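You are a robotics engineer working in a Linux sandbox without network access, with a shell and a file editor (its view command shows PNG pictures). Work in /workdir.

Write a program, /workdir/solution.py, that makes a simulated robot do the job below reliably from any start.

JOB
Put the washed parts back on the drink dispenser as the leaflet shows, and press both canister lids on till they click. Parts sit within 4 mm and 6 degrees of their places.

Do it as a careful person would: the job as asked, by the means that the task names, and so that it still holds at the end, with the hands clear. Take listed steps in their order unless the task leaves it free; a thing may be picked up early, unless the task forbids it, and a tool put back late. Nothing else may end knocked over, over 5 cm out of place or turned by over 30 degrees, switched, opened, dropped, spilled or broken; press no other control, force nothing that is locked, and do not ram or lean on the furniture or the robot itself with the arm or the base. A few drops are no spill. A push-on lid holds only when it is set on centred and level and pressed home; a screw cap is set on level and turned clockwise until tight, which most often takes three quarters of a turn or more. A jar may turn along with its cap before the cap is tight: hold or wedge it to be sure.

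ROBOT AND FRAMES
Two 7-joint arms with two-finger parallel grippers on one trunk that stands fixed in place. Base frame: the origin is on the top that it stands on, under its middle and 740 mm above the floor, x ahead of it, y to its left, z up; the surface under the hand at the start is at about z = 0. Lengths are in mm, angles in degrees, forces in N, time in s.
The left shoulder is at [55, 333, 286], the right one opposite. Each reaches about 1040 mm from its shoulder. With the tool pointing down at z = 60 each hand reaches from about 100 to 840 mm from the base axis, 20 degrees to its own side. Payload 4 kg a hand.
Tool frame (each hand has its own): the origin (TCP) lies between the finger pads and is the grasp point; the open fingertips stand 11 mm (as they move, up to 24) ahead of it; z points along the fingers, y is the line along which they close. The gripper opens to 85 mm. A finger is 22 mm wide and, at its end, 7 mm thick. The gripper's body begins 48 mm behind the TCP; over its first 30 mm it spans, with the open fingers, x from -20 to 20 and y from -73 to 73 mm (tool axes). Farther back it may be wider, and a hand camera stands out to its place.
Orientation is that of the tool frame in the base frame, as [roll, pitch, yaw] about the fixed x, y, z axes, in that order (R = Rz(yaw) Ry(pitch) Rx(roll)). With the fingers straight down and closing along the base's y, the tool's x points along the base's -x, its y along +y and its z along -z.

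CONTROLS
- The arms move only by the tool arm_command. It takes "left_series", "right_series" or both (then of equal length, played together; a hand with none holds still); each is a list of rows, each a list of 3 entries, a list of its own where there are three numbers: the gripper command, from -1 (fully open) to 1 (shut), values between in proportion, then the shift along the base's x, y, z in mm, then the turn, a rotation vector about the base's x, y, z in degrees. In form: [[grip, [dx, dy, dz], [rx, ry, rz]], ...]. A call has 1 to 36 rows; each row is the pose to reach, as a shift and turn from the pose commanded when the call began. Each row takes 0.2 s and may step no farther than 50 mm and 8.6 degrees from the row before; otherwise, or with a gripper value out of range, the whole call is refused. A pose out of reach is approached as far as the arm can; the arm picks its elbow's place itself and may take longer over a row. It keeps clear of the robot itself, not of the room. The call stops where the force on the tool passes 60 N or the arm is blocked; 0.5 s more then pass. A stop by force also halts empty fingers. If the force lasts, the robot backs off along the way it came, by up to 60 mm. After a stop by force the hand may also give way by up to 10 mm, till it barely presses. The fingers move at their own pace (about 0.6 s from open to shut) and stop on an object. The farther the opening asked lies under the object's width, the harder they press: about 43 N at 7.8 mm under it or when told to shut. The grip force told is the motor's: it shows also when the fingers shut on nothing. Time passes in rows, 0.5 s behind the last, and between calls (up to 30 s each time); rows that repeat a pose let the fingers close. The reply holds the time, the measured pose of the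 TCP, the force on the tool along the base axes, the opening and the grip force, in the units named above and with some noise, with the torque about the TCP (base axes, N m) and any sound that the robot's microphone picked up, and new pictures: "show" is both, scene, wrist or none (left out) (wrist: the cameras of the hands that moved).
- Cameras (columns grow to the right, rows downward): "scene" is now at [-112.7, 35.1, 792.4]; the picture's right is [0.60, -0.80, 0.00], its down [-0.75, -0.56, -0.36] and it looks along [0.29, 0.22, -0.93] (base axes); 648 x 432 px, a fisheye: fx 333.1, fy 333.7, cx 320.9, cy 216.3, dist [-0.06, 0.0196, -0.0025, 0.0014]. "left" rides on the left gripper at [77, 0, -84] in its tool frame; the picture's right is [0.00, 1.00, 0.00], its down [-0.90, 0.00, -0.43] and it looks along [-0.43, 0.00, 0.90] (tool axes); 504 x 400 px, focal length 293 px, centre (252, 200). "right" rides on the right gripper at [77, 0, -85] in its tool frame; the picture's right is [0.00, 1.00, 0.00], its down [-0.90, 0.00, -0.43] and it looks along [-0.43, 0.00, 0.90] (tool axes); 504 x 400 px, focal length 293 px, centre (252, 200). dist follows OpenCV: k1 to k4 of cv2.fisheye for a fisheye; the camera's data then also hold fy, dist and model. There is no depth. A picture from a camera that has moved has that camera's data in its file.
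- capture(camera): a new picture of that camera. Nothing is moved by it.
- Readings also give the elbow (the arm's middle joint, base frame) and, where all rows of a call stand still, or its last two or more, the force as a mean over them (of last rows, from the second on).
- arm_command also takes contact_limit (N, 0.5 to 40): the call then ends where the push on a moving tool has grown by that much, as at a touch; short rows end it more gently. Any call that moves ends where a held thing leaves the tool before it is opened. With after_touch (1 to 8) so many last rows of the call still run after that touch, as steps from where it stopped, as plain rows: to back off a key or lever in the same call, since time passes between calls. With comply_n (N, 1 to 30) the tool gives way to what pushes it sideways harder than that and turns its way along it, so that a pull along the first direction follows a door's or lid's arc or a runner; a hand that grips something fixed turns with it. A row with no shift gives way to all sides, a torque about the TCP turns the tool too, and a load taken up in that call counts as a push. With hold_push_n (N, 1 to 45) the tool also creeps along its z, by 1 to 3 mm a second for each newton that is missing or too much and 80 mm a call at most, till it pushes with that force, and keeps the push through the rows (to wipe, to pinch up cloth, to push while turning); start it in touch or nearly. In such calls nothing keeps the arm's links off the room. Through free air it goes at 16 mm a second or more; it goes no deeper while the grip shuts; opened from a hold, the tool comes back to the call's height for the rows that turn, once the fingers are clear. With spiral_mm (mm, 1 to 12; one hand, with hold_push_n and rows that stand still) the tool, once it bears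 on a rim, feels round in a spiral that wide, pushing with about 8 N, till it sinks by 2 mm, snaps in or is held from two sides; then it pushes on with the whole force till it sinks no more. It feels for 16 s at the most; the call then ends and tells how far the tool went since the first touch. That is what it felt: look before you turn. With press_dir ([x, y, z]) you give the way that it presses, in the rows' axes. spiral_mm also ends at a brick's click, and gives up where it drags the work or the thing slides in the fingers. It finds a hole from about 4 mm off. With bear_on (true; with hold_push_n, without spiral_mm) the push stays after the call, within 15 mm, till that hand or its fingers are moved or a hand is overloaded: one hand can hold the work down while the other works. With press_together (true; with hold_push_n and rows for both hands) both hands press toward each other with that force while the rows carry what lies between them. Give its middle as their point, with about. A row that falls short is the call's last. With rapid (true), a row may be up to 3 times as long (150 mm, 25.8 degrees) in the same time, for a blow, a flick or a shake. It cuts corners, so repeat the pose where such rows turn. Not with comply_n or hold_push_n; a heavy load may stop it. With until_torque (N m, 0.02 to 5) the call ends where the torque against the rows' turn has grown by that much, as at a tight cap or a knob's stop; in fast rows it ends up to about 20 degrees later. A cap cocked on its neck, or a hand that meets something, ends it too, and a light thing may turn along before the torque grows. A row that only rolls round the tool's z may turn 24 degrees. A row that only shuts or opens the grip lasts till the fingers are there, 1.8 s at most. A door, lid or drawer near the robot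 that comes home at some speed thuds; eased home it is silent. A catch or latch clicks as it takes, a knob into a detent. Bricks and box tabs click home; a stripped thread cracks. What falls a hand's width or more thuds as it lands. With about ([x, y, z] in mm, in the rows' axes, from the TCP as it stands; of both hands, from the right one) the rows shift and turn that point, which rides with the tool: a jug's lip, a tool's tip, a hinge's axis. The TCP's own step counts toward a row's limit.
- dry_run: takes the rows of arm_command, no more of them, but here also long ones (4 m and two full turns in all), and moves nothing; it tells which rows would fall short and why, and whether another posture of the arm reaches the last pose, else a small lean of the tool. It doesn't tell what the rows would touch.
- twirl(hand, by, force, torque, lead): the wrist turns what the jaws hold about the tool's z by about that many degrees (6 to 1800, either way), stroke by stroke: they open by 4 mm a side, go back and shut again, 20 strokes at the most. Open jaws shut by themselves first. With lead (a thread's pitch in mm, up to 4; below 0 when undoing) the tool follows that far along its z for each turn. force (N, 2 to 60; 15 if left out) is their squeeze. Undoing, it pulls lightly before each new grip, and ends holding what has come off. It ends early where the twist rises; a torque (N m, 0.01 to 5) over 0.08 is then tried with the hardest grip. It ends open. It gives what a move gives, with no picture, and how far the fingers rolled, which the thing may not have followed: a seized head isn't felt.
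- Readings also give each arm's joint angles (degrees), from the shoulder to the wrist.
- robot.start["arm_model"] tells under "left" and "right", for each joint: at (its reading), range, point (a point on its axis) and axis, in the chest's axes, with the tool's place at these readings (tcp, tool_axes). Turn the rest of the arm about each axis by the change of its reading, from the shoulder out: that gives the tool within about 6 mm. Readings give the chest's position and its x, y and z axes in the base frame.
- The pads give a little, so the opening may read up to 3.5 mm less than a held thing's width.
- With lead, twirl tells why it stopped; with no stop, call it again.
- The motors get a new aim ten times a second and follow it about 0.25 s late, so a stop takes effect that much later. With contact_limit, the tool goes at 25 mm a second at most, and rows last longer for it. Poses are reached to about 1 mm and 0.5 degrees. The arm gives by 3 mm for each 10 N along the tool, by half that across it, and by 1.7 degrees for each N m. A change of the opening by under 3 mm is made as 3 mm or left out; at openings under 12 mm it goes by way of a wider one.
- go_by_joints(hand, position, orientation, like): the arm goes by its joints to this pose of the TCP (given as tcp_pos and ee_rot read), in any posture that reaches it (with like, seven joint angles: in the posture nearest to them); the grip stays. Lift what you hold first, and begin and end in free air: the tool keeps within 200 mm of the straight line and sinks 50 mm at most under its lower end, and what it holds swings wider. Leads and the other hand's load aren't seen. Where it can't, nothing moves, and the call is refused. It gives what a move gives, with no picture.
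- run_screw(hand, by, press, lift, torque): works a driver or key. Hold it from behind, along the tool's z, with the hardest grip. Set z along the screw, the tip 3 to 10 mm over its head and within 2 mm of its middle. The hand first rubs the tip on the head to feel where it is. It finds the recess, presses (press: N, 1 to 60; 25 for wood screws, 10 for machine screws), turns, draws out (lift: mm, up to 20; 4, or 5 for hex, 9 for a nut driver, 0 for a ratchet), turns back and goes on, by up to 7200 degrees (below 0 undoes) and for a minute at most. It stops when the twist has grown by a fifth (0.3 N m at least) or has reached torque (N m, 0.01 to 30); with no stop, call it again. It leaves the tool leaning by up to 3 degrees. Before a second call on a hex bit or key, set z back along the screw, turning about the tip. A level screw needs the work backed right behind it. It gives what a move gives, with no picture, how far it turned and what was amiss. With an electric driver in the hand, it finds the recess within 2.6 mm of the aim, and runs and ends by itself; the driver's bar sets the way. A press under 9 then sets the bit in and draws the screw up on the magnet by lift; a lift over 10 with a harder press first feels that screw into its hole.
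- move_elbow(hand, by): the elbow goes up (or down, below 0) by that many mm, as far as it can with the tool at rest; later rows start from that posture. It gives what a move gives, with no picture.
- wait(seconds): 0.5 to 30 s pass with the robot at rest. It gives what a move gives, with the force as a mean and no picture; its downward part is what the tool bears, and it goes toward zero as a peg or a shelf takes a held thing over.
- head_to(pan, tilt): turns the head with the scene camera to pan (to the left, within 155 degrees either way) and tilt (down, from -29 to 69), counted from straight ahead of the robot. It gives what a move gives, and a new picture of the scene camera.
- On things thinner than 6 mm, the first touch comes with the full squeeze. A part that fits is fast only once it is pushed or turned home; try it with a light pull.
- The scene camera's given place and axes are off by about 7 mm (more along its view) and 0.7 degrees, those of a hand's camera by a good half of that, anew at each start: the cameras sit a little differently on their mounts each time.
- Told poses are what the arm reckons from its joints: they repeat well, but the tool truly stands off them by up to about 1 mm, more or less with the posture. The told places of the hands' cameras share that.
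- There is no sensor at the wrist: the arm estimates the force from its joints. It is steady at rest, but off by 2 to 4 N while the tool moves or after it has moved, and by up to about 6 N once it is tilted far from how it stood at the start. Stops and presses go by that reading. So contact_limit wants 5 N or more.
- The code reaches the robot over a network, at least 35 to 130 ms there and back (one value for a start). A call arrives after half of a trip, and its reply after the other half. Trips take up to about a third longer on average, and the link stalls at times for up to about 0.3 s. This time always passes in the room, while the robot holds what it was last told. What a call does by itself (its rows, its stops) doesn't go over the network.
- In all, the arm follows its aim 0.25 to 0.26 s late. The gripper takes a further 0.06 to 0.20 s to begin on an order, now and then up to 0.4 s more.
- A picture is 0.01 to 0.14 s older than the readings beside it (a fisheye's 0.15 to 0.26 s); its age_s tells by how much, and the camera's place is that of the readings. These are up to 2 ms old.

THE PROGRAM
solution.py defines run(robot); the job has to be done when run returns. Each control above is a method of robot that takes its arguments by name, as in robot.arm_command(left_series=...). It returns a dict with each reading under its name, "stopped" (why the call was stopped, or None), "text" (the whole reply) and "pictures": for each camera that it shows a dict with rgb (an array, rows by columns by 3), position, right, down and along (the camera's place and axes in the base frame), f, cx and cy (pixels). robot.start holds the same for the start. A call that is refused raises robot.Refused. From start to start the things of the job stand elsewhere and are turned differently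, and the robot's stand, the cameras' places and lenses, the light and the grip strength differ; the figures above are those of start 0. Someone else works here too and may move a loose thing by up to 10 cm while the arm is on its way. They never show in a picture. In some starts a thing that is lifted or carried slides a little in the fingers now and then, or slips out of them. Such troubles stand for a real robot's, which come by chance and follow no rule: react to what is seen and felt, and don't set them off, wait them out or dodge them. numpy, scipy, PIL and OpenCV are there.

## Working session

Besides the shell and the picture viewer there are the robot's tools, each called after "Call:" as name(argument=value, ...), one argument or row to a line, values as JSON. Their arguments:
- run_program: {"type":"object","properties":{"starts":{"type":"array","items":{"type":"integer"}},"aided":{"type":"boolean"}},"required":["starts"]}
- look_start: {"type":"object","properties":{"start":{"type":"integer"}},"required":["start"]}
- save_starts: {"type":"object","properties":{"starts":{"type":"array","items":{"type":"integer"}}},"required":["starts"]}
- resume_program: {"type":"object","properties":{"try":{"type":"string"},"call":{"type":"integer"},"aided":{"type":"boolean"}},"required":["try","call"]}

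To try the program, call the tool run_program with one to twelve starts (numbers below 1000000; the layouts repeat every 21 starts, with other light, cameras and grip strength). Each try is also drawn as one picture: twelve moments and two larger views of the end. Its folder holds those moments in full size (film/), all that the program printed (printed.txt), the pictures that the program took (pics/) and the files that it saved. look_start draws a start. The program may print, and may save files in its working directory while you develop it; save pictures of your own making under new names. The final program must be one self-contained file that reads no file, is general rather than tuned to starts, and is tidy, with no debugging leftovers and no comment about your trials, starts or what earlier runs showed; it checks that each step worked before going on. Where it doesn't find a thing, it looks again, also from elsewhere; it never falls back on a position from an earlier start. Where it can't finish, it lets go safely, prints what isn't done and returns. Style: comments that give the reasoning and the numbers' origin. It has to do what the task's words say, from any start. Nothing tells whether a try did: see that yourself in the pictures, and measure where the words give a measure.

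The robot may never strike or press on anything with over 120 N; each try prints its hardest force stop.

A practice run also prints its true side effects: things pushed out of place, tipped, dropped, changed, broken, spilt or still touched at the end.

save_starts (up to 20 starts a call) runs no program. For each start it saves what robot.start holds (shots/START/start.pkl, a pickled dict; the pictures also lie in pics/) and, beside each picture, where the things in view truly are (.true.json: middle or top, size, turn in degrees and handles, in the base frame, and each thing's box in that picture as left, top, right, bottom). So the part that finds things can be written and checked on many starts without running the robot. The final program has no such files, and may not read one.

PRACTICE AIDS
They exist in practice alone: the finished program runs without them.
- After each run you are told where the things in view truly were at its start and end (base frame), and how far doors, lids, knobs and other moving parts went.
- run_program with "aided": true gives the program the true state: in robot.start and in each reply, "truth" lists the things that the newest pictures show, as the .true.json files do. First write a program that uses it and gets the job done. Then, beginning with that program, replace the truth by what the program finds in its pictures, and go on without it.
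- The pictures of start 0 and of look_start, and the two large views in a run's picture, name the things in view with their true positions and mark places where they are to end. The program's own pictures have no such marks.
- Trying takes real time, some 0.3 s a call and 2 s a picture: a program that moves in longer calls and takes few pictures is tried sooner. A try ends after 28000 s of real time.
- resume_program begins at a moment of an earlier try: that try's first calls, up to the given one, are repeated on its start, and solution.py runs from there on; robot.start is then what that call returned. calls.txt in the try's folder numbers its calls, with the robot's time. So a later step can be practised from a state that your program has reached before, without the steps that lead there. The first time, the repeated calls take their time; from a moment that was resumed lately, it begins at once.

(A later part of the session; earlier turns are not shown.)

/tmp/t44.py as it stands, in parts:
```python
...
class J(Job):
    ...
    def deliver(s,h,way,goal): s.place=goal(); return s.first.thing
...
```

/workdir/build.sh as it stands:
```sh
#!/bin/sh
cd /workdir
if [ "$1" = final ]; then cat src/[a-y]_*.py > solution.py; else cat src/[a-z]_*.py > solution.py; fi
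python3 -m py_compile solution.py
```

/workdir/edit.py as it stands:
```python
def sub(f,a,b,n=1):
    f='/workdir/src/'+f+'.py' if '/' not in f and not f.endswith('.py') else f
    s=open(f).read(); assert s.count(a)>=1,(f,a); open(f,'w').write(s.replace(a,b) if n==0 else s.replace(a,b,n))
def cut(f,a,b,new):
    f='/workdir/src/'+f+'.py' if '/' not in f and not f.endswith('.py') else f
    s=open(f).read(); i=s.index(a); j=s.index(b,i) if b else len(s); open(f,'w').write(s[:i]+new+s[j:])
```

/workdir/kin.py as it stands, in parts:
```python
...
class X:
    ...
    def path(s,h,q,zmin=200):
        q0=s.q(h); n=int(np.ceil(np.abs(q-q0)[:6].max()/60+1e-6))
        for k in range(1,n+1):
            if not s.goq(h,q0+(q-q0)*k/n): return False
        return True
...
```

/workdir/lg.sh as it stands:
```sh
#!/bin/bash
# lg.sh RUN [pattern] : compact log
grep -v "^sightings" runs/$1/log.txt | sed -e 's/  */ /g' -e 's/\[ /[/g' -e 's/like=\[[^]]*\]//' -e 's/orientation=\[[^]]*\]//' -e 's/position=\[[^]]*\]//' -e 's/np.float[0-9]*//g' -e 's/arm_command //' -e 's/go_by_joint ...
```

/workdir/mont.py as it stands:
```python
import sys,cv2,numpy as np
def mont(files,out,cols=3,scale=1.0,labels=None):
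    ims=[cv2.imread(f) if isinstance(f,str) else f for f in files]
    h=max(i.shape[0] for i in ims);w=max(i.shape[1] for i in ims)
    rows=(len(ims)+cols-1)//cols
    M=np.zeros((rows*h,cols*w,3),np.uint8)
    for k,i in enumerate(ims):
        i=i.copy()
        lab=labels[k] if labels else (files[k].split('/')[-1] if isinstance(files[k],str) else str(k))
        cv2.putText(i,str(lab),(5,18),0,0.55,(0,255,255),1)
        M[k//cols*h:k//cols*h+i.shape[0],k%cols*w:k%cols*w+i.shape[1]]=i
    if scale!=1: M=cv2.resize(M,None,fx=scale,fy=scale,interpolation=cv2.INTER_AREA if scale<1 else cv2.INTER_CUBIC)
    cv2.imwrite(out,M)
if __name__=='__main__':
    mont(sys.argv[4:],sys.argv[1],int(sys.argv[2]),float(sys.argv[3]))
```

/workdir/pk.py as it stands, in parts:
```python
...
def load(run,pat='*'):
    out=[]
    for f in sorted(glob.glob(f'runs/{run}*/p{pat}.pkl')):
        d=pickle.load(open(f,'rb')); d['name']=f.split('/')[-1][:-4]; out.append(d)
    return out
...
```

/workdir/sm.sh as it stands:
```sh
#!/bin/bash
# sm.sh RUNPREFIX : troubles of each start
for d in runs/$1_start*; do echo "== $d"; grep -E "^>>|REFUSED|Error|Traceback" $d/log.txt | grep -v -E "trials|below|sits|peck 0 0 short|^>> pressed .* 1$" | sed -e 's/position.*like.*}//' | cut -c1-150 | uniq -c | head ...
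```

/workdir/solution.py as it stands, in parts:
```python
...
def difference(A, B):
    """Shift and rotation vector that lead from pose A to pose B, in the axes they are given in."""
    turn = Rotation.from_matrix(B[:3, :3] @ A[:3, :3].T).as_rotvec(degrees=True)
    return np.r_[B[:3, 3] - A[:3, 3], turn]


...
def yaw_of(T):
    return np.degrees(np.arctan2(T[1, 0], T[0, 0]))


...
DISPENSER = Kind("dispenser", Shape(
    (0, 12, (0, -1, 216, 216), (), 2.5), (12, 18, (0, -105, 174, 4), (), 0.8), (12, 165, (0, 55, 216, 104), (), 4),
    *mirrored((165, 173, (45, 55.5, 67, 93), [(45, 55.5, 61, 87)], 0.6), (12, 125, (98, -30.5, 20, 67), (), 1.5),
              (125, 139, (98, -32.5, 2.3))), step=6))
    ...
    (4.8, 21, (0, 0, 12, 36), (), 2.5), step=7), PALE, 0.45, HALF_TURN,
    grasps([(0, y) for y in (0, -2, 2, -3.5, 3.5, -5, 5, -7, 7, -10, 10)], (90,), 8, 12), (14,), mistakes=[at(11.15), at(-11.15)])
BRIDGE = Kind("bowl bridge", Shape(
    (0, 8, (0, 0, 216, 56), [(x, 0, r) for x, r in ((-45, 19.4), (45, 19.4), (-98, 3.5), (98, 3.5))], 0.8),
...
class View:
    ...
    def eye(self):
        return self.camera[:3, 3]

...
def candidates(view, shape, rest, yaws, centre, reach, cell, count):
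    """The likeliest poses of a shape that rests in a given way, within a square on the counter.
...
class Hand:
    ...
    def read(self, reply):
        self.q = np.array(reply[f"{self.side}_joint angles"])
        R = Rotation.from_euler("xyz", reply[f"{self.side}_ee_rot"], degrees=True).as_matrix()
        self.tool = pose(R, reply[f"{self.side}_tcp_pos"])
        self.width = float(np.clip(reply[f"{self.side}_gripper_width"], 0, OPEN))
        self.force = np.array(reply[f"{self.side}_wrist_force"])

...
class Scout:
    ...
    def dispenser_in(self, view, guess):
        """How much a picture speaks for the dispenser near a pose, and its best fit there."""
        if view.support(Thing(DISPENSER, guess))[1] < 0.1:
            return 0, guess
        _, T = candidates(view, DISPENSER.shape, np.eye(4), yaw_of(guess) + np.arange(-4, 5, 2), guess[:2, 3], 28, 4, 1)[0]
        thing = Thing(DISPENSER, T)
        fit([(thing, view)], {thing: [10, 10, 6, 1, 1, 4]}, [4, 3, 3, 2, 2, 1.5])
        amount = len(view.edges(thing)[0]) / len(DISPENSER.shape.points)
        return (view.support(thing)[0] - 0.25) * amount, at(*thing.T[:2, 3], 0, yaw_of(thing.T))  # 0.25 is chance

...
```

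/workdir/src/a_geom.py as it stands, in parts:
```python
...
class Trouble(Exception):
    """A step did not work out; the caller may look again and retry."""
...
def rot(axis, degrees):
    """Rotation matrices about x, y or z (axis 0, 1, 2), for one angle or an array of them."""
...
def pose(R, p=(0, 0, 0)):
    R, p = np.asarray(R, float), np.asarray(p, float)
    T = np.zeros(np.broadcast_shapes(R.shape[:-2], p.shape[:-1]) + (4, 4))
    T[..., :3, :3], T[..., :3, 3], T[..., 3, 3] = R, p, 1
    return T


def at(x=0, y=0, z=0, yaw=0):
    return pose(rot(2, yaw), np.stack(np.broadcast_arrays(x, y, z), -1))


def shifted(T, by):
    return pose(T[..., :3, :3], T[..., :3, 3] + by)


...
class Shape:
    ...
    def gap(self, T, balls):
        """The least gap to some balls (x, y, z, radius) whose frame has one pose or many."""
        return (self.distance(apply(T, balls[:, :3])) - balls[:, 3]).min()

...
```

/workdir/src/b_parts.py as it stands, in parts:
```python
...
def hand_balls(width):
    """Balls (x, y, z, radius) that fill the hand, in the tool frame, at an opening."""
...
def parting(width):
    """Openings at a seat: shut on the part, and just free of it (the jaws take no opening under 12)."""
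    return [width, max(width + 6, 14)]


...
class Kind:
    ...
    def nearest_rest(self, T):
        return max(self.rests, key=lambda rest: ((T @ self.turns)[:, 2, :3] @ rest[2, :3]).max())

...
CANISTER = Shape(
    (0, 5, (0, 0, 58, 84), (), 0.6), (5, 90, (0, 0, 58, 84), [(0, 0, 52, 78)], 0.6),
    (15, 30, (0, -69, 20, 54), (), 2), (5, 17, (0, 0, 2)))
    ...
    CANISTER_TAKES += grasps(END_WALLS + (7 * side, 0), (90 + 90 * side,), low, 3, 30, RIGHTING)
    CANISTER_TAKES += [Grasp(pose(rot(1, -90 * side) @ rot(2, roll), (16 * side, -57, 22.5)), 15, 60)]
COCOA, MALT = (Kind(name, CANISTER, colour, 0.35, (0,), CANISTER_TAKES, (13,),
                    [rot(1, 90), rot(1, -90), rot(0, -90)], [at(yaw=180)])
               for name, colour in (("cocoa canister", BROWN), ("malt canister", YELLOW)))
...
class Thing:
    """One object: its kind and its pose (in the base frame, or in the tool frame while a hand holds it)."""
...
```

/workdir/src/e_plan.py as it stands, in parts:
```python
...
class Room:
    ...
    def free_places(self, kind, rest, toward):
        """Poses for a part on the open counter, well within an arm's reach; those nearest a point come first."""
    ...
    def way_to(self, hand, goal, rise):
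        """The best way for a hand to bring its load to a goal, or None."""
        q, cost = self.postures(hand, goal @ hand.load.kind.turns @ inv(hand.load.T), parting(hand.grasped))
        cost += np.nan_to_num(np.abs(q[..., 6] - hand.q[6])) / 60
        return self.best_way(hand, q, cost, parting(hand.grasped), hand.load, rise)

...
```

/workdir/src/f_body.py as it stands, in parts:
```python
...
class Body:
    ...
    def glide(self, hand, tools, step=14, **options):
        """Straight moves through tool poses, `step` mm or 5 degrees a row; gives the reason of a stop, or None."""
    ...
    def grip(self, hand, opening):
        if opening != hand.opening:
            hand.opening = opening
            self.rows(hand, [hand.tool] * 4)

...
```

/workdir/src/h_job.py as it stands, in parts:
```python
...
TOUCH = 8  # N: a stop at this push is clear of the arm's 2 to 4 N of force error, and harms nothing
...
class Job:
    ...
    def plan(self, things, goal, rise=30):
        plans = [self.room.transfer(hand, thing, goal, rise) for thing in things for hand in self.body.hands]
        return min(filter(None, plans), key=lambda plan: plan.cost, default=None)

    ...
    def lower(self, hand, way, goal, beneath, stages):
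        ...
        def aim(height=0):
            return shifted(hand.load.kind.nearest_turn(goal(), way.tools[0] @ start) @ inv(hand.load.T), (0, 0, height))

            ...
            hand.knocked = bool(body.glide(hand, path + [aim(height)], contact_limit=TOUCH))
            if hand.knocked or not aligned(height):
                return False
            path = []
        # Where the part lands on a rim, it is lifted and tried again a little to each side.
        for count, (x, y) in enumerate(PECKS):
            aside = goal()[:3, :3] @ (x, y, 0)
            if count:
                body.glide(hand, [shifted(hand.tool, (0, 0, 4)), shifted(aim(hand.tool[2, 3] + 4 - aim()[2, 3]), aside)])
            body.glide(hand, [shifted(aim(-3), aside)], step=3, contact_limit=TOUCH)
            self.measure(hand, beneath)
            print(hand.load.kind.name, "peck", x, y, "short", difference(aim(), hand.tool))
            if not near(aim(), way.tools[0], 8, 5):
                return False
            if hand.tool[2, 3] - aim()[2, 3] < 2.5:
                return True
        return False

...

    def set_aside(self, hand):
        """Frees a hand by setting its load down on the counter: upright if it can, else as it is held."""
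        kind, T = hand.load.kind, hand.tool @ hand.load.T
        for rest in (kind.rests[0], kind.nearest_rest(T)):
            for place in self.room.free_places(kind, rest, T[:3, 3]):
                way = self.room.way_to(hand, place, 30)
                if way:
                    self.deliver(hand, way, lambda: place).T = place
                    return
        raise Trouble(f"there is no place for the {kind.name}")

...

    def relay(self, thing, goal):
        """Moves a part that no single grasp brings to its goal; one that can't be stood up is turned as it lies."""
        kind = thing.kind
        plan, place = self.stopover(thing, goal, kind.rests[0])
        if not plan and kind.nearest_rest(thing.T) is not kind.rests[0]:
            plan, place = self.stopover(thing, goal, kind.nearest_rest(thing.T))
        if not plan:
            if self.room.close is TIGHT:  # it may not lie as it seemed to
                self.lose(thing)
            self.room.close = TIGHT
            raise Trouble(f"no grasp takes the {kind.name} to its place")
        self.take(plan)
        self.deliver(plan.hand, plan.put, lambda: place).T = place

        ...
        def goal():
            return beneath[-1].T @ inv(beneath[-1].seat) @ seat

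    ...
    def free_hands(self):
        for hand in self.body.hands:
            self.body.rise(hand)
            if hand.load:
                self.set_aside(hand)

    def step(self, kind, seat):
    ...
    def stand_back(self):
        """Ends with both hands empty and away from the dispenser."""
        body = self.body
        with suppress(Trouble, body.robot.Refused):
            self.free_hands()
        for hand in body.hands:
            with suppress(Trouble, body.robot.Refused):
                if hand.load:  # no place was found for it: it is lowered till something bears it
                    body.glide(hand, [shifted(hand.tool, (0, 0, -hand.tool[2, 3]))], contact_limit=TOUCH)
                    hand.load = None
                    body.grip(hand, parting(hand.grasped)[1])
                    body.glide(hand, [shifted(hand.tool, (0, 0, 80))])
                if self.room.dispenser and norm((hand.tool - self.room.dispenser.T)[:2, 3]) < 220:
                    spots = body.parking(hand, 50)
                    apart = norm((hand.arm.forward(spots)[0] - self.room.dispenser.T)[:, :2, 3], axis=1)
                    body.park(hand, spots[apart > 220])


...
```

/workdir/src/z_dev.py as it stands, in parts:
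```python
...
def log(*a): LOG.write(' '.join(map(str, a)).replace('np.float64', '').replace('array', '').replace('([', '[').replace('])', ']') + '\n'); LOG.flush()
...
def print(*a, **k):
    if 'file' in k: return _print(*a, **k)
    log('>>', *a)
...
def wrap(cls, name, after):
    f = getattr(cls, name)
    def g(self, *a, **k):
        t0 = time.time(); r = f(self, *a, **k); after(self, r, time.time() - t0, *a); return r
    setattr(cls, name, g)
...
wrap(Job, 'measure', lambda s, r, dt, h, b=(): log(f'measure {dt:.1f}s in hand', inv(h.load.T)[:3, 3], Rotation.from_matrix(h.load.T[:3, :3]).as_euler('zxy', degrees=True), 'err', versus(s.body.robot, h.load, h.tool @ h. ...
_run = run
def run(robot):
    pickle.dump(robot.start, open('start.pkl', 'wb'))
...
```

```bash
cd /workdir && python3 -c "
from dev import *
for y in (-57,-59,-61,-63):
  print(y,[round(CANISTER.gap(pose(rot(1,-90)@rot(2,90),(x,y,22.5)),hand_balls(31)),1) for x in (14,16,18,20)])
print(COCOA.shape.prisms[2])
"
```

```text
-57 [np.float64(-0.7), np.float64(1.0), np.float64(2.5), np.float64(2.6)]
-59 [np.float64(0.6), np.float64(2.1), np.float64(3.7), np.float64(4.6)]
-61 [np.float64(2.0), np.float64(3.4), np.float64(4.9), np.float64(6.5)]
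-63 [np.float64(3.6), np.float64(4.8), np.float64(6.2), np.float64(7.7)]
Prism(bottom=15, top=30, outline=array([  0., -69.,  20.,  54.]), holes=[], rounding=2)
```

```bash
cd /workdir && sed -i 's/(16 \* side, -57, 22.5)/(17 * side, -61, 22.5)/' src/b_parts.py && ./build.sh && cat >> /tmp/t44.py <<'E'
for r in R:
    if r[2] in ('fail','notake') or r[3]>60: print(r)
E
time timeout 575 python3 /tmp/t44.py "range(0,21,2)" 0 cocoa
```

```text
('canister', 0) {'direct': 4, 'notake': 4, 'relay': 1, 'fail': 1, 'turn': 1} tilts {36: 5, None: 5, 90: 1} time [  0.4 302.7]
('canister', 1) {'direct': 8, 'notake': 1, 'turn': 2} tilts {36: 5, 60: 2, 48: 1, None: 1, 90: 2} time [ 0.3 28.2]
('canister', 2) {'relay': 5, 'notake': 2, 'direct': 2, 'fail': 2} tilts {84: 2, None: 4, 36: 2, 72: 2, 48: 1} time [ 3.8 37.9]
('cocoa canister', 0, 'notake', 0.9285318851470947, 2, array([197.6, 562.6]), None)
('cocoa canister', 2, 'notake', 1.1664161682128906, 2, array([316.1, 571.5]), None)
('cocoa canister', 0, 'notake', 0.3958015441894531, 10, array([323.4, 390.5]), None)
('cocoa canister', 1, 'notake', 0.44407081604003906, 10, array([261. , 393.8]), None)
('cocoa canister', 2, 'fail', 9.982582569122314, 10, array([265. , 402.5]), None)
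('cocoa canister', 0, 'notake', 0.1072840690612793, 12, array([324.1, 635.4]), None)
('cocoa canister', 0, 'fail', 302.71154594421387, 14, array([541.4, 464.2]), None)
('cocoa canister', 0, 'notake', 0.08306598663330078, 16, array([491.7, 869. ]), None)
('cocoa canister', 2, 'notake', 0.027967453002929688, 16, array([569.9, 781.1]), None)
('cocoa canister', 2, 'fail', 37.899537086486816, 20, array([-29.5, 491.8]), None)
real	5m50.383s
user	7m46.391s
sys	0m0.484s
```

```bash
cd /workdir && sed -i 's/^DROPS = .*/DROPS = {"mixing funnel": (1, 80, 15), "cocoa canister": (0, 70, 20), "malt canister": (1, 70, 20), "powder rotor": (1, 75, 15)}/' src/z_dev.py && ./build.sh
```

```text
(no output)
```

Call:
run_program(
  starts=[56,57,60],
  aided=true,
)

```text
start 56: the program ran to its end; ended at 1201 s after 609 calls; force stops 0; side effects: none; picture: runs/029_start56/film.png
truly, at the start (base frame, mm): drip pan middle [198.0, -130.0, 12.0], turned -92.0 degrees; cup grid middle [249.0, 61.0, 11.0], turned 11.0 degrees; bowl bridge middle [315.0, 182.0, 13.0], turned 0.0 degrees; mixing funnel middle [49.0, 613.0, 23.0], turned 33.0 degrees; steam hood middle [398.0, 574.0, 10.0], turned 14.0 degrees; cocoa canister middle [589.0, 511.0, 45.0], turned 92.0 degrees; powder rotor middle [248.0, 788.0, 37.0], turned -30.0 degrees; mixing funnel middle [367.0, 779.0, 23.0], turned -63.0 degrees; steam hood middle [307.0, 911.0, 10.0], turned 7.0 degrees; malt canister middle [189.0, 588.0, 45.0], turned -69.0 degrees; powder rotor middle [520.0, 645.0, 37.0], turned 114.0 degrees; canister lid middle [459.0, 50.0, 10.0], turned 114.0 degrees; canister lid middle [468.0, -121.0, 10.0], turned -55.0 degrees; leaflet middle [674.0, 42.0, 133.0],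 turned -83.0 degrees; drink dispenser middle [320.0, 350.0, 87.0], turned -90.0 degrees; tiffin lid middle [365.0, -298.0, 10.0], turned -90.0 degrees
truly, at the end (base frame, mm): drip pan middle [269.0, 350.0, 24.0], turned 90.0 degrees; cup grid middle [270.0, 350.0, 38.0], turned 89.0 degrees; bowl bridge middle [287.0, 350.0, 138.0], turned 90.0 degrees; mixing funnel middle [287.0, 305.0, 136.0], turned -13.0 degrees; steam hood middle [287.0, 396.0, 161.0], turned -136.0 degrees; cocoa canister middle [349.0, 395.0, 210.0], turned -90.0 degrees; mixing funnel middle [287.0, 395.0, 136.0], turned -106.0 degrees; steam hood middle [288.0, 305.0, 161.0], turned 172.0 degrees; malt canister middle [349.0, 305.0, 210.0], turned -90.0 degrees; canister lid middle [376.0, 305.0, 258.0], turned 90.0 degrees; canister lid middle [376.0, 395.0, 258.0], turned -91.0 degrees; drink dispenser middle [320.0, 350.0, 87.0], turned -90.0 degrees; leaflet middle [674.0, 42.0, 133.0], turned -83.0 degrees; tiffin lid middle [365.0, -298.0, 10.0], turned -90.0 degrees; tiffin handle middle [358.0, -465.0, 21.0], turned -90.0 degrees

start 57: the program ran to its end; ended at 1648 s after 1042 calls; force stops 0; side effects: none; picture: runs/029_start57/film.png
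truly, at the start (base frame, mm): drip pan middle [447.0, 86.0, 12.0], turned -92.0 degrees; cup grid middle [293.0, 178.0, 11.0], turned 0.0 degrees; bowl bridge middle [342.0, 285.0, 13.0], turned 4.0 degrees; mixing funnel middle [172.0, 624.0, 23.0], turned -4.0 degrees; steam hood middle [140.0, 480.0, 10.0], turned -133.0 degrees; cocoa canister middle [511.0, 714.0, 45.0], turned -87.0 degrees; powder rotor middle [111.0, 809.0, 37.0], turned -144.0 degrees; mixing funnel middle [457.0, 974.0, 23.0], turned 19.0 degrees; steam hood middle [285.0, 984.0, 10.0], turned -9.0 degrees; malt canister middle [317.0, 736.0, 45.0], turned -128.0 degrees; powder rotor middle [407.0, 613.0, 37.0], turned 138.0 degrees; canister lid middle [163.0, 97.0, 10.0], turned 7.0 degrees; canister lid middle [425.0, -88.0, 10.0], turned -100.0 degrees; leaflet middle [641.0, 67.0, 133.0], turned -97.0 degrees
truly, at the end (base frame, mm): drip pan middle [271.0, 451.0, 24.0], turned -90.0 degrees; cup grid middle [271.0, 450.0, 38.0], turned 90.0 degrees; bowl bridge middle [288.0, 451.0, 138.0], turned -90.0 degrees; mixing funnel middle [287.0, 497.0, 136.0], turned 50.0 degrees; steam hood middle [288.0, 406.0, 161.0], turned -178.0 degrees; cocoa canister middle [349.0, 496.0, 210.0], turned -90.0 degrees; mixing funnel middle [288.0, 406.0, 136.0], turned 94.0 degrees; steam hood middle [288.0, 497.0, 161.0], turned 52.0 degrees; malt canister middle [349.0, 405.0, 210.0], turned -90.0 degrees; canister lid middle [376.0, 405.0, 258.0], turned -91.0 degrees; canister lid middle [376.0, 496.0, 258.0], turned 90.0 degrees; drink dispenser middle [320.0, 450.0, 87.0], turned -90.0 degrees; leaflet middle [641.0, 67.0, 133.0], turned -97.0 degrees

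start 60: the program ran to its end; ended at 1030 s after 359 calls; force stops 0; side effects: none; picture: runs/029_start60/film.png
truly, at the start (base frame, mm): drip pan middle [405.0, -138.0, 12.0], turned -73.0 degrees; cup grid middle [411.0, 49.0, 11.0], turned 178.0 degrees; bowl bridge middle [364.0, 144.0, 13.0], turned -178.0 degrees; mixing funnel middle [234.0, 804.0, 23.0], turned 18.0 degrees; steam hood middle [64.0, 566.0, 10.0], turned -141.0 degrees; cocoa canister middle [298.0, 516.0, 45.0], turned -121.0 degrees; powder rotor middle [590.0, 455.0, 37.0], turned 142.0 degrees; steam hood middle [366.0, 629.0, 10.0], turned 60.0 degrees; malt canister middle [498.0, 668.0, 45.0], turned -144.0 degrees; powder rotor middle [507.0, 489.0, 37.0], turned 169.0 degrees; canister lid middle [218.0, 44.0, 10.0], turned 160.0 degrees; canister lid middle [214.0, -258.0, 10.0], turned -17.0 degrees; leaflet middle [615.0, -15.0, 133.0], turned -91.0 degrees; drink dispenser middle [320.0, 300.0, 87.0], turned -90.0 degrees
truly, at the end (base frame, mm): drip pan middle [270.0, 301.0, 24.0], turned -90.0 degrees; cup grid middle [270.0, 302.0, 38.0], turned -90.0 degrees; bowl bridge middle [287.0, 300.0, 138.0], turned -90.0 degrees; mixing funnel middle [287.0, 345.0, 136.0], turned 94.0 degrees; steam hood middle [288.0, 256.0, 161.0], turned 98.0 degrees; cocoa canister middle [349.0, 345.0, 210.0], turned -90.0 degrees; powder rotor middle [636.0, 598.0, 16.0], turned -36.0 degrees; mixing funnel middle [287.0, 255.0, 136.0], turned 121.0 degrees; steam hood middle [288.0, 345.0, 161.0], turned 15.0 degrees; malt canister middle [349.0, 255.0, 210.0], turned -90.0 degrees; powder rotor middle [507.0, 489.0, 37.0], turned 169.0 degrees;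 canister lid middle [218.0, 44.0, 10.0], turned 160.0 degrees; canister lid middle [214.0, -258.0, 10.0], turned -17.0 degrees; drink dispenser middle [320.0, 300.0, 87.0], turned -90.0 degrees; leaflet middle [615.0, -15.0, 133.0], turned -91.0 degrees
```

```bash
cd /workdir && ./sm.sh 029 30
```

```text
== runs/029_start56
      1 >> FORCED DROP (1, 80, 15) [365.8 778.2  90.3]
      1 >> the mixing funnel slipped out
      1 >> FORCED DROP (0, 70, 20) [566.5 510.4  76.7]
      1 >> cocoa canister peck 1.5 0 short [ 0.1 -1.9 12.5  0.1 -0.1 -0.3]
      1 >> cocoa canister peck -1.5 0 short [ 0.5  1.3 12.9  0.5  0.   0.1]
      1 >> cocoa canister peck 0 1.5 short [ 1.4 -0.5 13.2 -0.1 -0.5  0.1]
      1 >> cocoa canister peck 0 -1.5 short [-1.3  0.5 13.1 -0.   0.  -0.4]
      1 >> cocoa canister peck 1.5 1.5 short [ 1.5 -1.6 12.8  0.2 -0.3  0.1]
      1 >> cocoa canister peck -1.5 -1.5 short [-1.7  1.2 13.6  0.3 -0.1  0. ]
      1 >> cocoa canister peck 1.5 -1.5 short [-0.8 -1.  13.6 -0.  -0.   0.1]
      1 >> cocoa canister peck -1.5 1.5 short [ 2.   1.3 13.3 -0.  -0.3 -0. ]
      1 >> cocoa canister peck 1.5 0 short [ 1.  -2.4 14.7  0.1 -0.1  0. ]
      1 >> cocoa canister peck -1.5 0 short [-0.7  2.1 14.9  0.1 -0.1  0. ]
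      1 >> cocoa canister peck 0 1.5 short [ 1.9 -0.1 14.2  0.1 -0.3 -0. ]
      1 >> cocoa canister peck 0 -1.5 short [-1.6 -0.2 13.6 -0.1 -0.2 -0. ]
      1 >> cocoa canister peck 1.5 1.5 short [ 1.8 -1.5 12.9  0.1 -0.2 -0. ]
      1 >> cocoa canister peck -1.5 -1.5 short [-1.4  2.1 13.5 -0.2 -0.2  0. ]
      1 >> cocoa canister peck 1.5 -1.5 short [-1.3 -2.1 13.   0.4 -0.2 -0. ]
      1 >> cocoa canister peck -1.5 1.5 short [ 1.7  1.3 13.1 -0.1 -0.1 -0. ]
      5 >> the cocoa canister could not be set down
      1 >> the cocoa canister slipped out
      1 >> FORCED DROP (1, 70, 20) [209.6 598.8 231.7]
      1 >> the malt canister slipped out
      1 >> FORCED DROP (1, 75, 15) [247.9 788.5 222.2]
      1 >> the powder rotor slipped out
      1 >> All parts are in place.
== runs/029_start57
      1 >> FORCED DROP (1, 80, 15) [171.9 625.1 190.8]
      1 >> the mixing funnel slipped out
      1 >> the mixing funnel is not where it was
      1   REFUSED go_by_joints {'hand': 'left', ' it found no way there; nothing moved
      1 >> FORCED DROP (0, 70, 20) [535.6 716.3  77.2]
      1 >> the cocoa canister could not be set down
      1 >> cocoa canister peck 1.5 0 short [ 0.7  1.6 18.  -0.2  0.1 -0.1]
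      1 >> cocoa canister peck -1.5 0 short [ 0.7 -1.1 15.2  0.2  0.3 -0.1]
      1 >> cocoa canister peck 0 1.5 short [-1.2  0.5 14.7 -0.  -0.5 -0. ]
      1 >> cocoa canister peck 0 -1.5 short [ 1.6 -0.3 14.8 -0.2  0.  -0.1]
      1 >> cocoa canister peck 1.5 1.5 short [-1.4  2.  14.7  0.3  0.  -0. ]
      1 >> cocoa canister peck -1.5 -1.5 short [ 1.5 -2.2 14.4 -0.1 -0.3 -0.1]
      1 >> cocoa canister peck 1.5 -1.5 short [ 1.9  1.8 14.6  0.2  0.3 -0.1]
      1 >> cocoa canister peck -1.5 1.5 short [-1.4 -1.9 13.9 -0.1 -0.6  0.2]
      1 >> cocoa canister peck 1.5 0 short [ 0.3  1.1 13.7 -0.  -0.3  0.1]
      1 >> cocoa canister peck -1.5 0 short [-0.2 -1.4 13.8 -0.2  0.2  0.2]
      1 >> cocoa canister peck 0 1.5 short [-1.4  0.  13.4  0.2 -0.4 -0.2]
      1 >> cocoa canister peck 0 -1.5 short [ 1.7  0.4 13.6  0.   0.1  0.3]
      1 >> cocoa canister peck 1.5 1.5 short [-1.5  1.  13.2  0.2 -0.1 -0.2]
      1 >> cocoa canister peck -1.5 -1.5 short [ 1.4 -1.4 13.   0.1 -0.2  0.1]
      1 >> cocoa canister peck 1.5 -1.5 short [ 1.7  1.  13.2  0.   0.2  0. ]
      1 >> cocoa canister peck -1.5 1.5 short [-1.5 -1.1 13.1  0.  -0.1  0. ]
      1 >> the cocoa canister could not be set down
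      1 >> cocoa canister peck 1.5 0 short [-1.2 -0.1 12.5  0.4  0.2  0.1]
      1 >> cocoa canister peck -1.5 0 short [ 1.5  0.4 12.6  0.1 -0.1  0.1]
      1 >> cocoa canister peck 0 1.5 short [ 0.  -1.5 12.6  0.3 -0.2  0.2]
      1 >> cocoa canister peck 0 -1.5 short [-0.1  0.8 12.7 -0.  -0.1 -0.4]
      1 >> cocoa canister peck 1.5 1.5 short [-1.6 -1.4 13.  -0.   0.   0.2]
      1 >> cocoa canister peck -1.5 -1.5 short [ 2.2  1.9 12.8  0.3  0.  -0.3]
      1 >> cocoa canister peck 1.5 -1.5 short [-1.4  0.7 12.8 -0.  -0.2  0.1]
== runs/029_start60
      1 >> FORCED DROP (1, 80, 15) [233.7 805.2 189.9]
      1 >> the mixing funnel slipped out
      1 >> FORCED DROP (0, 70, 20) [320.9 504.9 231.3]
      1 >> the cocoa canister slipped out
      1 >> FORCED DROP (1, 70, 20) [513.  649.3 130.4]
      1 >> the malt canister slipped out
      1 >> FORCED DROP (1, 75, 15) [587.3 439.9 216. ]
      1 >> the powder rotor slipped out
     11 >> no grasp takes the powder rotor to its place
      1 >> Not done: powder rotor, powder rotor, canister lid, canister lid
```

```bash
cd /workdir && for s in 56 57 60; do echo == $s; ./lg.sh 029_start$s | awk '/FORCED DROP/{c++} c>=1' | grep -E "fallen|^>> [a-zA-Z]* [^p]|PLAN.*(funnel|canister'|rotor)|FORCED" | grep -v -E "peck|sits|below" | sed -e 's/\], \[[-0-9., ]*\], \[[-0-9., ]*\])$/]/' | cut -c1-150 | awk '{k=$1 $3 $4 $5; if ($1=="PLAN" && k==p) {n++; last=$0} else {if (n) print "   ..." n " more; " last; n=0; print}; p=k}' | uniq -c | head -48; done
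```

```text
== 56
      1 >> FORCED DROP (1, 80, 15) [365.8 778.2 90.3]
      1 >> the mixing funnel slipped out
      1 fallen 10.9s 0.0 None
      1 fallen 18.0s 0.23 ([404.1, 813.9, 0. ], [-0.0, 0.0, 1.0], ([1.1, 1.9, 0. , -0. ], 0))
      1 PLAN 1.1s ('left', 'mixing funnel', 27, [0. , 0. , 56.4], [0.0, 0.0, -1.0]
      1    ...1 more; PLAN 0.7s ('left', 'mixing funnel', 31, [2. , 0. , 58.3], [-0.21, 0.0, -0.98]
      1 PLAN 0.2s ('left', 'cocoa canister', 12, [0. , -3. , 85.6], [0.0, 0.0, -1.0]
      1 >> FORCED DROP (0, 70, 20) [566.5 510.4 76.7]
      5 >> the cocoa canister could not be set down
      1 >> the cocoa canister slipped out
      1 fallen 12.4s 0.06 ([497.5, 327.4, -0. ], [-0.0, 0.0, 1.0], ([0.8, -2.3, -0. , 0.3], 0))
      1 fallen 23.6s 0.01 ([494.7, 329.3, 0. ], [0.0, -0.0, 1.0], ([-2. , -0.4, 0. , 0.2], 0))
      1 fallen 15.7s 0.06 ([494.7, 329.2, 0. ], [0.0, -0.0, 1.0], ([-2. , -0.4, 0. , 0.1], 0))
      1 fallen 9.5s 0.11 ([494.6, 329.2, 0. ], [0.0, 0.0, 1.0], ([-2.1, -0.5, 0. , 0.2], 0))
      1 PLAN 0.2s ('left', 'cocoa canister', 18, [0. , 15. , 85.6], [0.0, 0.0, -1.0]
      1 PLAN 0.3s ('left', 'malt canister', 17, [0. , -3. , 85.6], [0.0, 0.0, -1.0]
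      1 >> FORCED DROP (1, 70, 20) [209.6 598.8 231.7]
      1 >> the malt canister slipped out
      1 fallen 17.2s 0.0 None
      1 fallen 18.5s 0.0 None
      1 fallen 30.9s 0.09 ([423.3, 637.2, 41.2], [0.43, -0.9, 0.01], ([-28.9, 65.2, 41.2, -0.6], 90))
      1 PLAN 0.3s ('left', 'malt canister', 46, [0. , -16.4, 66.3], [-0.0, 0.74, -0.67]
      1    ...12 more; PLAN 0.3s ('left', 'malt canister', 20, [0. , -3. , 85.6], [0.0, 0.0, -1.0]
      1 PLAN 0.5s ('left', 'powder rotor', 24, [0. , 0. , 76.5], [0.0, 0.0, -1.0]
      1 >> FORCED DROP (1, 75, 15) [247.9 788.5 222.2]
      1 fallen 4.6s 0.14 ([328.9, 931.3, 0. ], [0.0, -0.0, 1.0], ([1.9, 0.3, 0. , -1.6], 0))
      1 PLAN 0.5s ('left', 'powder rotor', 23, [0. , 0. , 76.5], [0.0, 0.0, -1.0]
      1    ...1 more; PLAN 0.3s ('left', 'powder rotor', 33, [-2.8, 0. , 78.3], [0.21, 0.0, -0.98]
      1 >> pressed [-6.2 -1.9 30.7] 1
      1 >> pressed [-5.4 -0.8 32.9] 1
== 57
      1 >> FORCED DROP (1, 80, 15) [171.9 625.1 190.8]
      1 >> the mixing funnel slipped out
      1 fallen 15.3s 0.07 ([248.5, 463.8, 41.1], [0.05, -0.83, 0.56], ([130.5, -100.2, 60.1, -0.8], 66))
      1 fallen 13.5s 0.11 ([133.7, 584.3, 17.2], [-0.57, -0.78, 0.27], ([15.7, 20.3, 36.2, -0.9], 66))
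      1 PLAN 0.4s ('left', 'mixing funnel', 70, [8.9, 0. , 40.8], [-0.95, 0.0, -0.31]
      1 >> the mixing funnel is not where it was
      1 PLAN 0.5s ('left', 'mixing funnel', 69, [8.9, 0. , 40.8], [-0.95, 0.0, -0.31]
      1    ...1 more; PLAN 0.5s ('left', 'mixing funnel', 29, [-2. , 0. , 58.3], [0.21, 0.0, -0.98]
      1 PLAN 0.2s ('left', 'cocoa canister', 10, [0. , -3. , 85.6], [0.0, 0.0, -1.0]
      1 >> FORCED DROP (0, 70, 20) [535.6 716.3 77.2]
      6 >> the cocoa canister could not be set down
      1 >> the cocoa canister slipped out
      1 fallen 17.9s 0.19 ([528.8, 509.5, -0. ], [0.0, 0.0, 1.0], ([0. , 0.1, -0. , 0.3], 0))
      1 PLAN 0.2s ('left', 'cocoa canister', 14, [0. , 15. , 85.6], [0.0, 0.0, -1.0]
      1 PLAN 0.2s ('left', 'malt canister', 17, [0. , -3. , 85.6], [0.0, 0.0, -1.0]
      1 >> FORCED DROP (1, 70, 20) [336.5 721.7 130.7]
      1 >> the malt canister slipped out
      1 fallen 25.1s 0.22 ([490.3, 657.3, 28.1], [0.73, 0.69, 0.01], ([11.6, -55.8, 28.1, 109. ], 90))
      1 PLAN 0.2s ('left', 'malt canister', 72, [17. , -61. , 22.5], [-1.0, 0.0, 0.0]
      1    ...10 more; PLAN 0.2s ('left', 'malt canister', 75, [17. , -61. , 22.5], [-1.0, 0.0, 0.0]
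      1 PLAN 0.4s ('right', 'malt canister', 55, [7.8, -40.5, 94.2], [-0.59, 0.0, -0.81]
      1 PLAN 0.3s ('left', 'malt canister', 82, [17. , -61. , 22.5], [-1.0, 0.0, 0.0]
      1    ...7 more; PLAN 0.4s ('left', 'malt canister', 54, [7.8, -40.5, 94.2], [-0.59, 0.0, -0.81]
      1 PLAN 0.5s ('left', 'powder rotor', 23, [0. , 0. , 76.5], [0.0, 0.0, -1.0]
      1 >> FORCED DROP (1, 75, 15) [109. 809.6 54.4]
      1 fallen 3.2s 0.0 None
      1 fallen 5.9s 0.25 ([142.4, 861.8, 24.5], [-0.7, -0.68, -0.24], ([25.4, 26.8, 44.5, 23.2], 99))
      1 PLAN 0.3s ('left', 'powder rotor', 51, [15.3, 15.3, 67.8], [-0.61, -0.61, -0.5]
      1    ...13 more; PLAN 0.3s ('left', 'powder rotor', 30, [-2.8, 0. , 78.3], [0.21, 0.0, -0.98]
      1 fallen 4.5s 0.22 ([424.6, 579.7, 3.4], [0.01, 0.01, 1.0], ([0.6, 0.7, 3.4, -0.1], 0))
      1 PLAN 0.3s ('left', 'powder rotor', 42, [-2.8, 0. , 78.3], [0.21, 0.0, -0.98]
      1 >> pressed [-4. -2.6 30.7] 1
      1 >> pressed [-5.6 -2.3 31.7] 1
== 60
      1 >> FORCED DROP (1, 80, 15) [233.7 805.2 189.9]
      1 >> the mixing funnel slipped out
      1 fallen 7.3s 0.0 None
      1 fallen 17.7s 0.34 ([250.5, 862.4, -0. ], [0.0, 0.0, 1.0], ([0.5, 0.4, -0. , -0. ], 0))
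      1 PLAN 1.5s ('left', 'mixing funnel', 40, [0. , 0. , 56.4], [0.0, 0.0, -1.0]
      1    ...1 more; PLAN 0.9s ('left', 'mixing funnel', 42, [-5.5, 0. , 59. ], [0.59, 0.0, -0.81]
      1 PLAN 0.3s ('left', 'cocoa canister', 10, [0. , -3. , 85.6], [0.0, 0.0, -1.0]
      1 >> FORCED DROP (0, 70, 20) [320.9 504.9 231.3]
      1 >> the cocoa canister slipped out
      1 fallen 25.3s 0.23 ([346.5, 480.3, -0. ], [-0.0, -0.0, 1.0], ([0.5, 0.2, -0. , 0.2], 0))
      1 PLAN 0.2s ('left', 'cocoa canister', 19, [-0. , 16.8, 87.4], [0.0, -0.21, -0.98]
      1 PLAN 0.2s ('left', 'malt canister', 17, [0. , -3. , 85.6], [0.0, 0.0, -1.0]
      1 >> FORCED DROP (1, 70, 20) [513. 649.3 130.4]
      1 >> the malt canister slipped out
      1 fallen 15.9s 0.0 None
      1 fallen 34.0s 0.29 ([596.8, 499. , 0. ], [-0.0, -0.0, 1.0], ([1.1, 0.4, 0. , -0.4], 0))
      1 PLAN 0.2s ('left', 'malt canister', 20, [0. , -3. , 85.6], [0.0, 0.0, -1.0]
      1 PLAN 0.5s ('left', 'powder rotor', 24, [0. , 0. , 76.5], [0.0, 0.0, -1.0]
      1 >> FORCED DROP (1, 75, 15) [587.3 439.9 216. ]
      1 fallen 2.8s 0.12 ([621.6, 566.3, 22.7], [0.45, 0.88, -0.18], ([-14.4, -31.7, 42.7, -27. ], 99))
      1 PLAN 0.1s ('left', 'powder rotor', 66, [13.5, 13.5, 54.4], [-0.7, -0.7, 0.1]
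      1    ...161 more; PLAN 0.1s ('left', 'powder rotor', 68, [16.5, 16.5, 54.4], [-0.7, -0.7, 0.1]
      1 >> no grasp takes the powder rotor to its place
      1 PLAN 0.1s ('left', 'powder rotor', 66, [13.5, 13.5, 54.4], [-0.7, -0.7, 0.1]
      1    ...161 more; PLAN 0.3s ('left', 'powder rotor', 66, [13.5, 13.5, 54.4], [-0.7, -0.7, 0.1]
      1 >> no grasp takes the powder rotor to its place
      1 fallen 3.0s 0.18 ([627. , 568.3, 17.1], [0.44, 0.88, -0.17], ([-9. , -29.7, 37.1, -27.4], 99))
      1 PLAN 0.1s ('left', 'powder rotor', 67, [15. , 15. , 54.4], [-0.7, -0.7, 0.1]
      1    ...161 more; PLAN 0.1s ('left', 'powder rotor', 67, [15. , 15. , 54.4], [-0.7, -0.7, 0.1]
      1 >> no grasp takes the powder rotor to its place
      1 fallen 3.3s 0.18 ([625.7, 568.1, 18.8], [0.44, 0.88, -0.17], ([-10.3, -29.9, 38.8, -27.3], 99))
      1 PLAN 0.1s ('left', 'powder rotor', 67, [15. , 15. , 54.4], [-0.7, -0.7, 0.1]
      1    ...161 more; PLAN 0.2s ('left', 'powder rotor', 67, [15. , 15. , 54.4], [-0.7, -0.7, 0.1]
      1 >> no grasp takes the powder rotor to its place
      1 fallen 4.1s 0.08 ([609.8, 562.2, 42.4], [0.44, 0.88, -0.21], ([-26.2, -35.8, 62.4, -27.4], 99))
      1 fallen 4.7s 0.17 ([624.9, 567.7, 19.6], [0.44, 0.88, -0.17], ([-11.1, -30.3, 39.6, -27.5], 99))
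      1 PLAN 0.1s ('left', 'powder rotor', 66, [13.5, 13.5, 54.4], [-0.7, -0.7, 0.1]
      1    ...161 more; PLAN 0.2s ('left', 'powder rotor', 66, [13.5, 13.5, 54.4], [-0.7, -0.7, 0.1]
      1 >> no grasp takes the powder rotor to its place
      1 fallen 5.1s 0.16 ([624.7, 567.3, 19.4], [0.44, 0.88, -0.17], ([-11.3, -30.7, 39.4, -27.4], 99))
      1 PLAN 0.2s ('left', 'powder rotor', 65, [13.5, 13.5, 54.4], [-0.7, -0.7, 0.1]
      1    ...161 more; PLAN 0.2s ('left', 'powder rotor', 64, [13.5, 13.5, 54.4], [-0.7, -0.7, 0.1]
      1 >> no grasp takes the powder rotor to its place
      1 fallen 4.3s 0.16 ([624.7, 567.2, 19.5], [0.44, 0.88, -0.17], ([-11.3, -30.8, 39.5, -27.5], 99))
      1 PLAN 0.2s ('left', 'powder rotor', 65, [13.5, 13.5, 54.4], [-0.7, -0.7, 0.1]
      1    ...161 more; PLAN 0.2s ('left', 'powder rotor', 64, [13.5, 13.5, 54.4], [-0.7, -0.7, 0.1]
      1 >> no grasp takes the powder rotor to its place
      1 fallen 4.8s 0.16 ([624.6, 567.2, 19.5], [0.44, 0.88, -0.17], ([-11.4, -30.8, 39.5, -27.4], 99))
```

```bash
cd /workdir && cat > /tmp/e12.py <<'E'
import sys; sys.path.insert(0,'/workdir')
from edit import *
cut('h_job','    def set_aside','    def relay','''    def let_down(self, hand):
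        """Lowers the load till something bears it, and lets go; how it comes to rest is not known."""
        body, start = self.body, hand.tool
        body.glide(hand, [shifted(start, (0, 0, -start[2, 3]))], contact_limit=TOUCH)
        body.lost, hand.load = Thing(hand.load.kind, hand.tool @ hand.load.T), None
        body.grip(hand, parting(hand.grasped)[1])
        body.glide(hand, [start])

    def set_aside(self, hand):
        """Frees a hand by setting its load down on the counter: upright if it can, else as it is held."""
        kind, T = hand.load.kind, hand.tool @ hand.load.T
        places = [self.room.free_places(kind, rest, T[:3, 3]) for rest in (kind.rests[0], kind.nearest_rest(T))]
        for place in np.concatenate(places):
            way = self.room.way_to(hand, place, 30)
            if way:
                break
        else:
            raise Trouble(f"there is no place for the {kind.name}")
        try:
            self.deliver(hand, way, lambda: place).T = place
        except Trouble:
            if not hand.load or norm((hand.tool @ hand.load.T - place)[:2, 3]) > 60:
                raise
            self.let_down(hand)  # it is over the place, but does not hang as it seems to

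    def stopover(self, thing, goal, rest):
        """A plan that rests a part on the counter where another grasp takes it on, and that place."""
        kind, found = thing.kind, []
        self.room.things.remove(thing)
        for place in self.room.free_places(kind, rest, (thing.T[:3, 3] + goal[:3, 3]) / 2):
            first = self.plan([thing], place)
            second = first and self.plan([Thing(kind, place)], goal, kind.stages[0])
            if first and not second and rest is not kind.rests[0]:  # it will do if it can be stood up there
                second = self.plan([Thing(kind, place)], place @ inv(rest) @ at(yaw=180))
            if second:
                found.append((first.cost + second.cost, first, place))
                if len(found) == 6:
                    break
        self.room.things.append(thing)
        return min(found, key=lambda item: item[0], default=(0, None, None))[1:]

''')
cut('h_job','                if hand.load:  # no place was found','                if self.room.dispenser and','''                if hand.load:
                    self.let_down(hand)
''')
E
python3 /tmp/e12.py && ./build.sh && time timeout 575 python3 /tmp/t44.py "range(0,21,2)" 1 rotor,funnel
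```

```text
('funnel', 0) {'turn': 3, 'direct': 14, 'notake': 1, 'relay': 3} tilts {84: 2, 36: 11, None: 1, 48: 3, 96: 1, 72: 1, 60: 2} time [ 0.4 80.8]
('funnel', 1) {'direct': 19, 'turn': 1, 'relay': 1} tilts {12: 8, 36: 6, 24: 3, 72: 2, 96: 1, 60: 1} time [ 0.6 13.9]
('rotor', 0) {'notake': 6, 'relay': 12, 'fail': 1, 'turn': 3} tilts {None: 7, 60: 8, 72: 3, 84: 1, 96: 3} time [ 2.8 64.1]
('powder rotor', 0, 'notake', 0.8209009170532227, 0, array([323.4, 542.6]), None)
('mixing funnel', 0, 'turn', 80.7861876487732, 2, array([164.7, 712.9]), 84)
('powder rotor', 0, 'fail', 62.01616549491882, 2, array([564.6, 719.5]), None)
('powder rotor', 0, 'notake', 0.6227457523345947, 2, array([356.9, 492.3]), None)
('mixing funnel', 0, 'notake', 0.7554473876953125, 4, array([ 321.7, 1047.9]), None)
('powder rotor', 0, 'notake', 0.07691240310668945, 10, array([408.1, 756.9]), None)
('powder rotor', 0, 'notake', 0.40058183670043945, 12, array([284. , 745.2]), None)
('powder rotor', 0, 'turn', 63.41591811180115, 14, array([530.3, 637.2]), 96)
('powder rotor', 0, 'turn', 64.0565435886383, 16, array([447.9, 911.5]), 96)
('powder rotor', 0, 'notake', 0.48547863960266113, 20, array([522.3, 381.7]), None)
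('powder rotor', 0, 'notake', 0.47452807426452637, 20, array([212.7, 448.3]), None)
real	3m41.508s
user	7m15.651s
sys	0m0.914s
```

```bash
cd /workdir && cat > /tmp/e13.py <<'E'
import sys,re; sys.path.insert(0,'/workdir')
from edit import *
s=open('/workdir/src/h_job.py').read()
s=re.sub(r' *print\("   (below|sits).*\n','',s)
s=re.sub(r' *print\(hand.load.kind.name, "peck".*\n','',s)
s=re.sub(r' *print\("pressed".*\n','',s)
open('/workdir/src/h_job.py','w').write(s)
sub('h_job','''                body.glide(hand, [shifted(hand.tool, (0, 0, 4)), shifted(aim(hand.tool[2, 3] + 4 - aim()[2, 3]), aside)])
''','''                lifted = shifted(hand.tool, (0, 0, 4))
                body.glide(hand, [lifted, shifted(aim(lifted[2, 3] - aim()[2, 3]), aside)])
''')
sub('b_parts','''(90,), 8, 12), (14,), mistakes=[at(11.15), at(-11.15)])''','''(90,), 8, 12), (14,),
    mistakes=[at(11.15), at(-11.15)])''')
sub('g_find','''        _, T = candidates(view, DISPENSER.shape, np.eye(4), yaw_of(guess) + np.arange(-4, 5, 2), guess[:2, 3], 28, 4, 1)[0]
        thing = Thing(DISPENSER, T)
''','''        yaws = yaw_of(guess) + np.arange(-4, 5, 2)
        thing = Thing(DISPENSER, candidates(view, DISPENSER.shape, np.eye(4), yaws, guess[:2, 3], 28, 4, 1)[0][1])
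''')
s=open('/workdir/src/z_dev.py').read()
s=re.sub(r'DROPS = \{.*\}\n','DROPS = {}\n',s,1)
s=s.replace("_run = run\n","""wrap(Job, 'inspect', lambda s, r, dt, h, t, seat: log('inspected', t.kind.name, difference(seat, inv(s.room.dispenser.T) @ t.T)))
wrap(Job, 'lower', lambda s, r, dt, *a: r or log('>> lower failed'))
_run = run
""")
open('/workdir/src/z_dev.py','w').write(s)
E
python3 /tmp/e13.py && ./build.sh final && awk 'length>120{print FILENAME": "FNR": "length}' solution.py; grep -n "print(" solution.py; python3 -m pyflakes solution.py 2>&1 | head; ./build.sh; grep -n "^DROPS" solution.py
```

```text
1671:            print(f"the {kind.name} slipped out over its seat")
1745:                        print(f"the {kind.name} is not to be seen")
1756:                print(trouble)
1781:        print(trouble)
1783:    print("Not done: " + ", ".join(kind.name for kind, _ in steps) if steps else "All parts are in place.")
python3.13: No module named pyflakes
1846:DROPS = {}
/tmp/e13.py:20: DeprecationWarning: 'count' is passed as positional argument
  s=re.sub(r'DROPS = \{.*\}\n','DROPS = {}\n',s,1)
```

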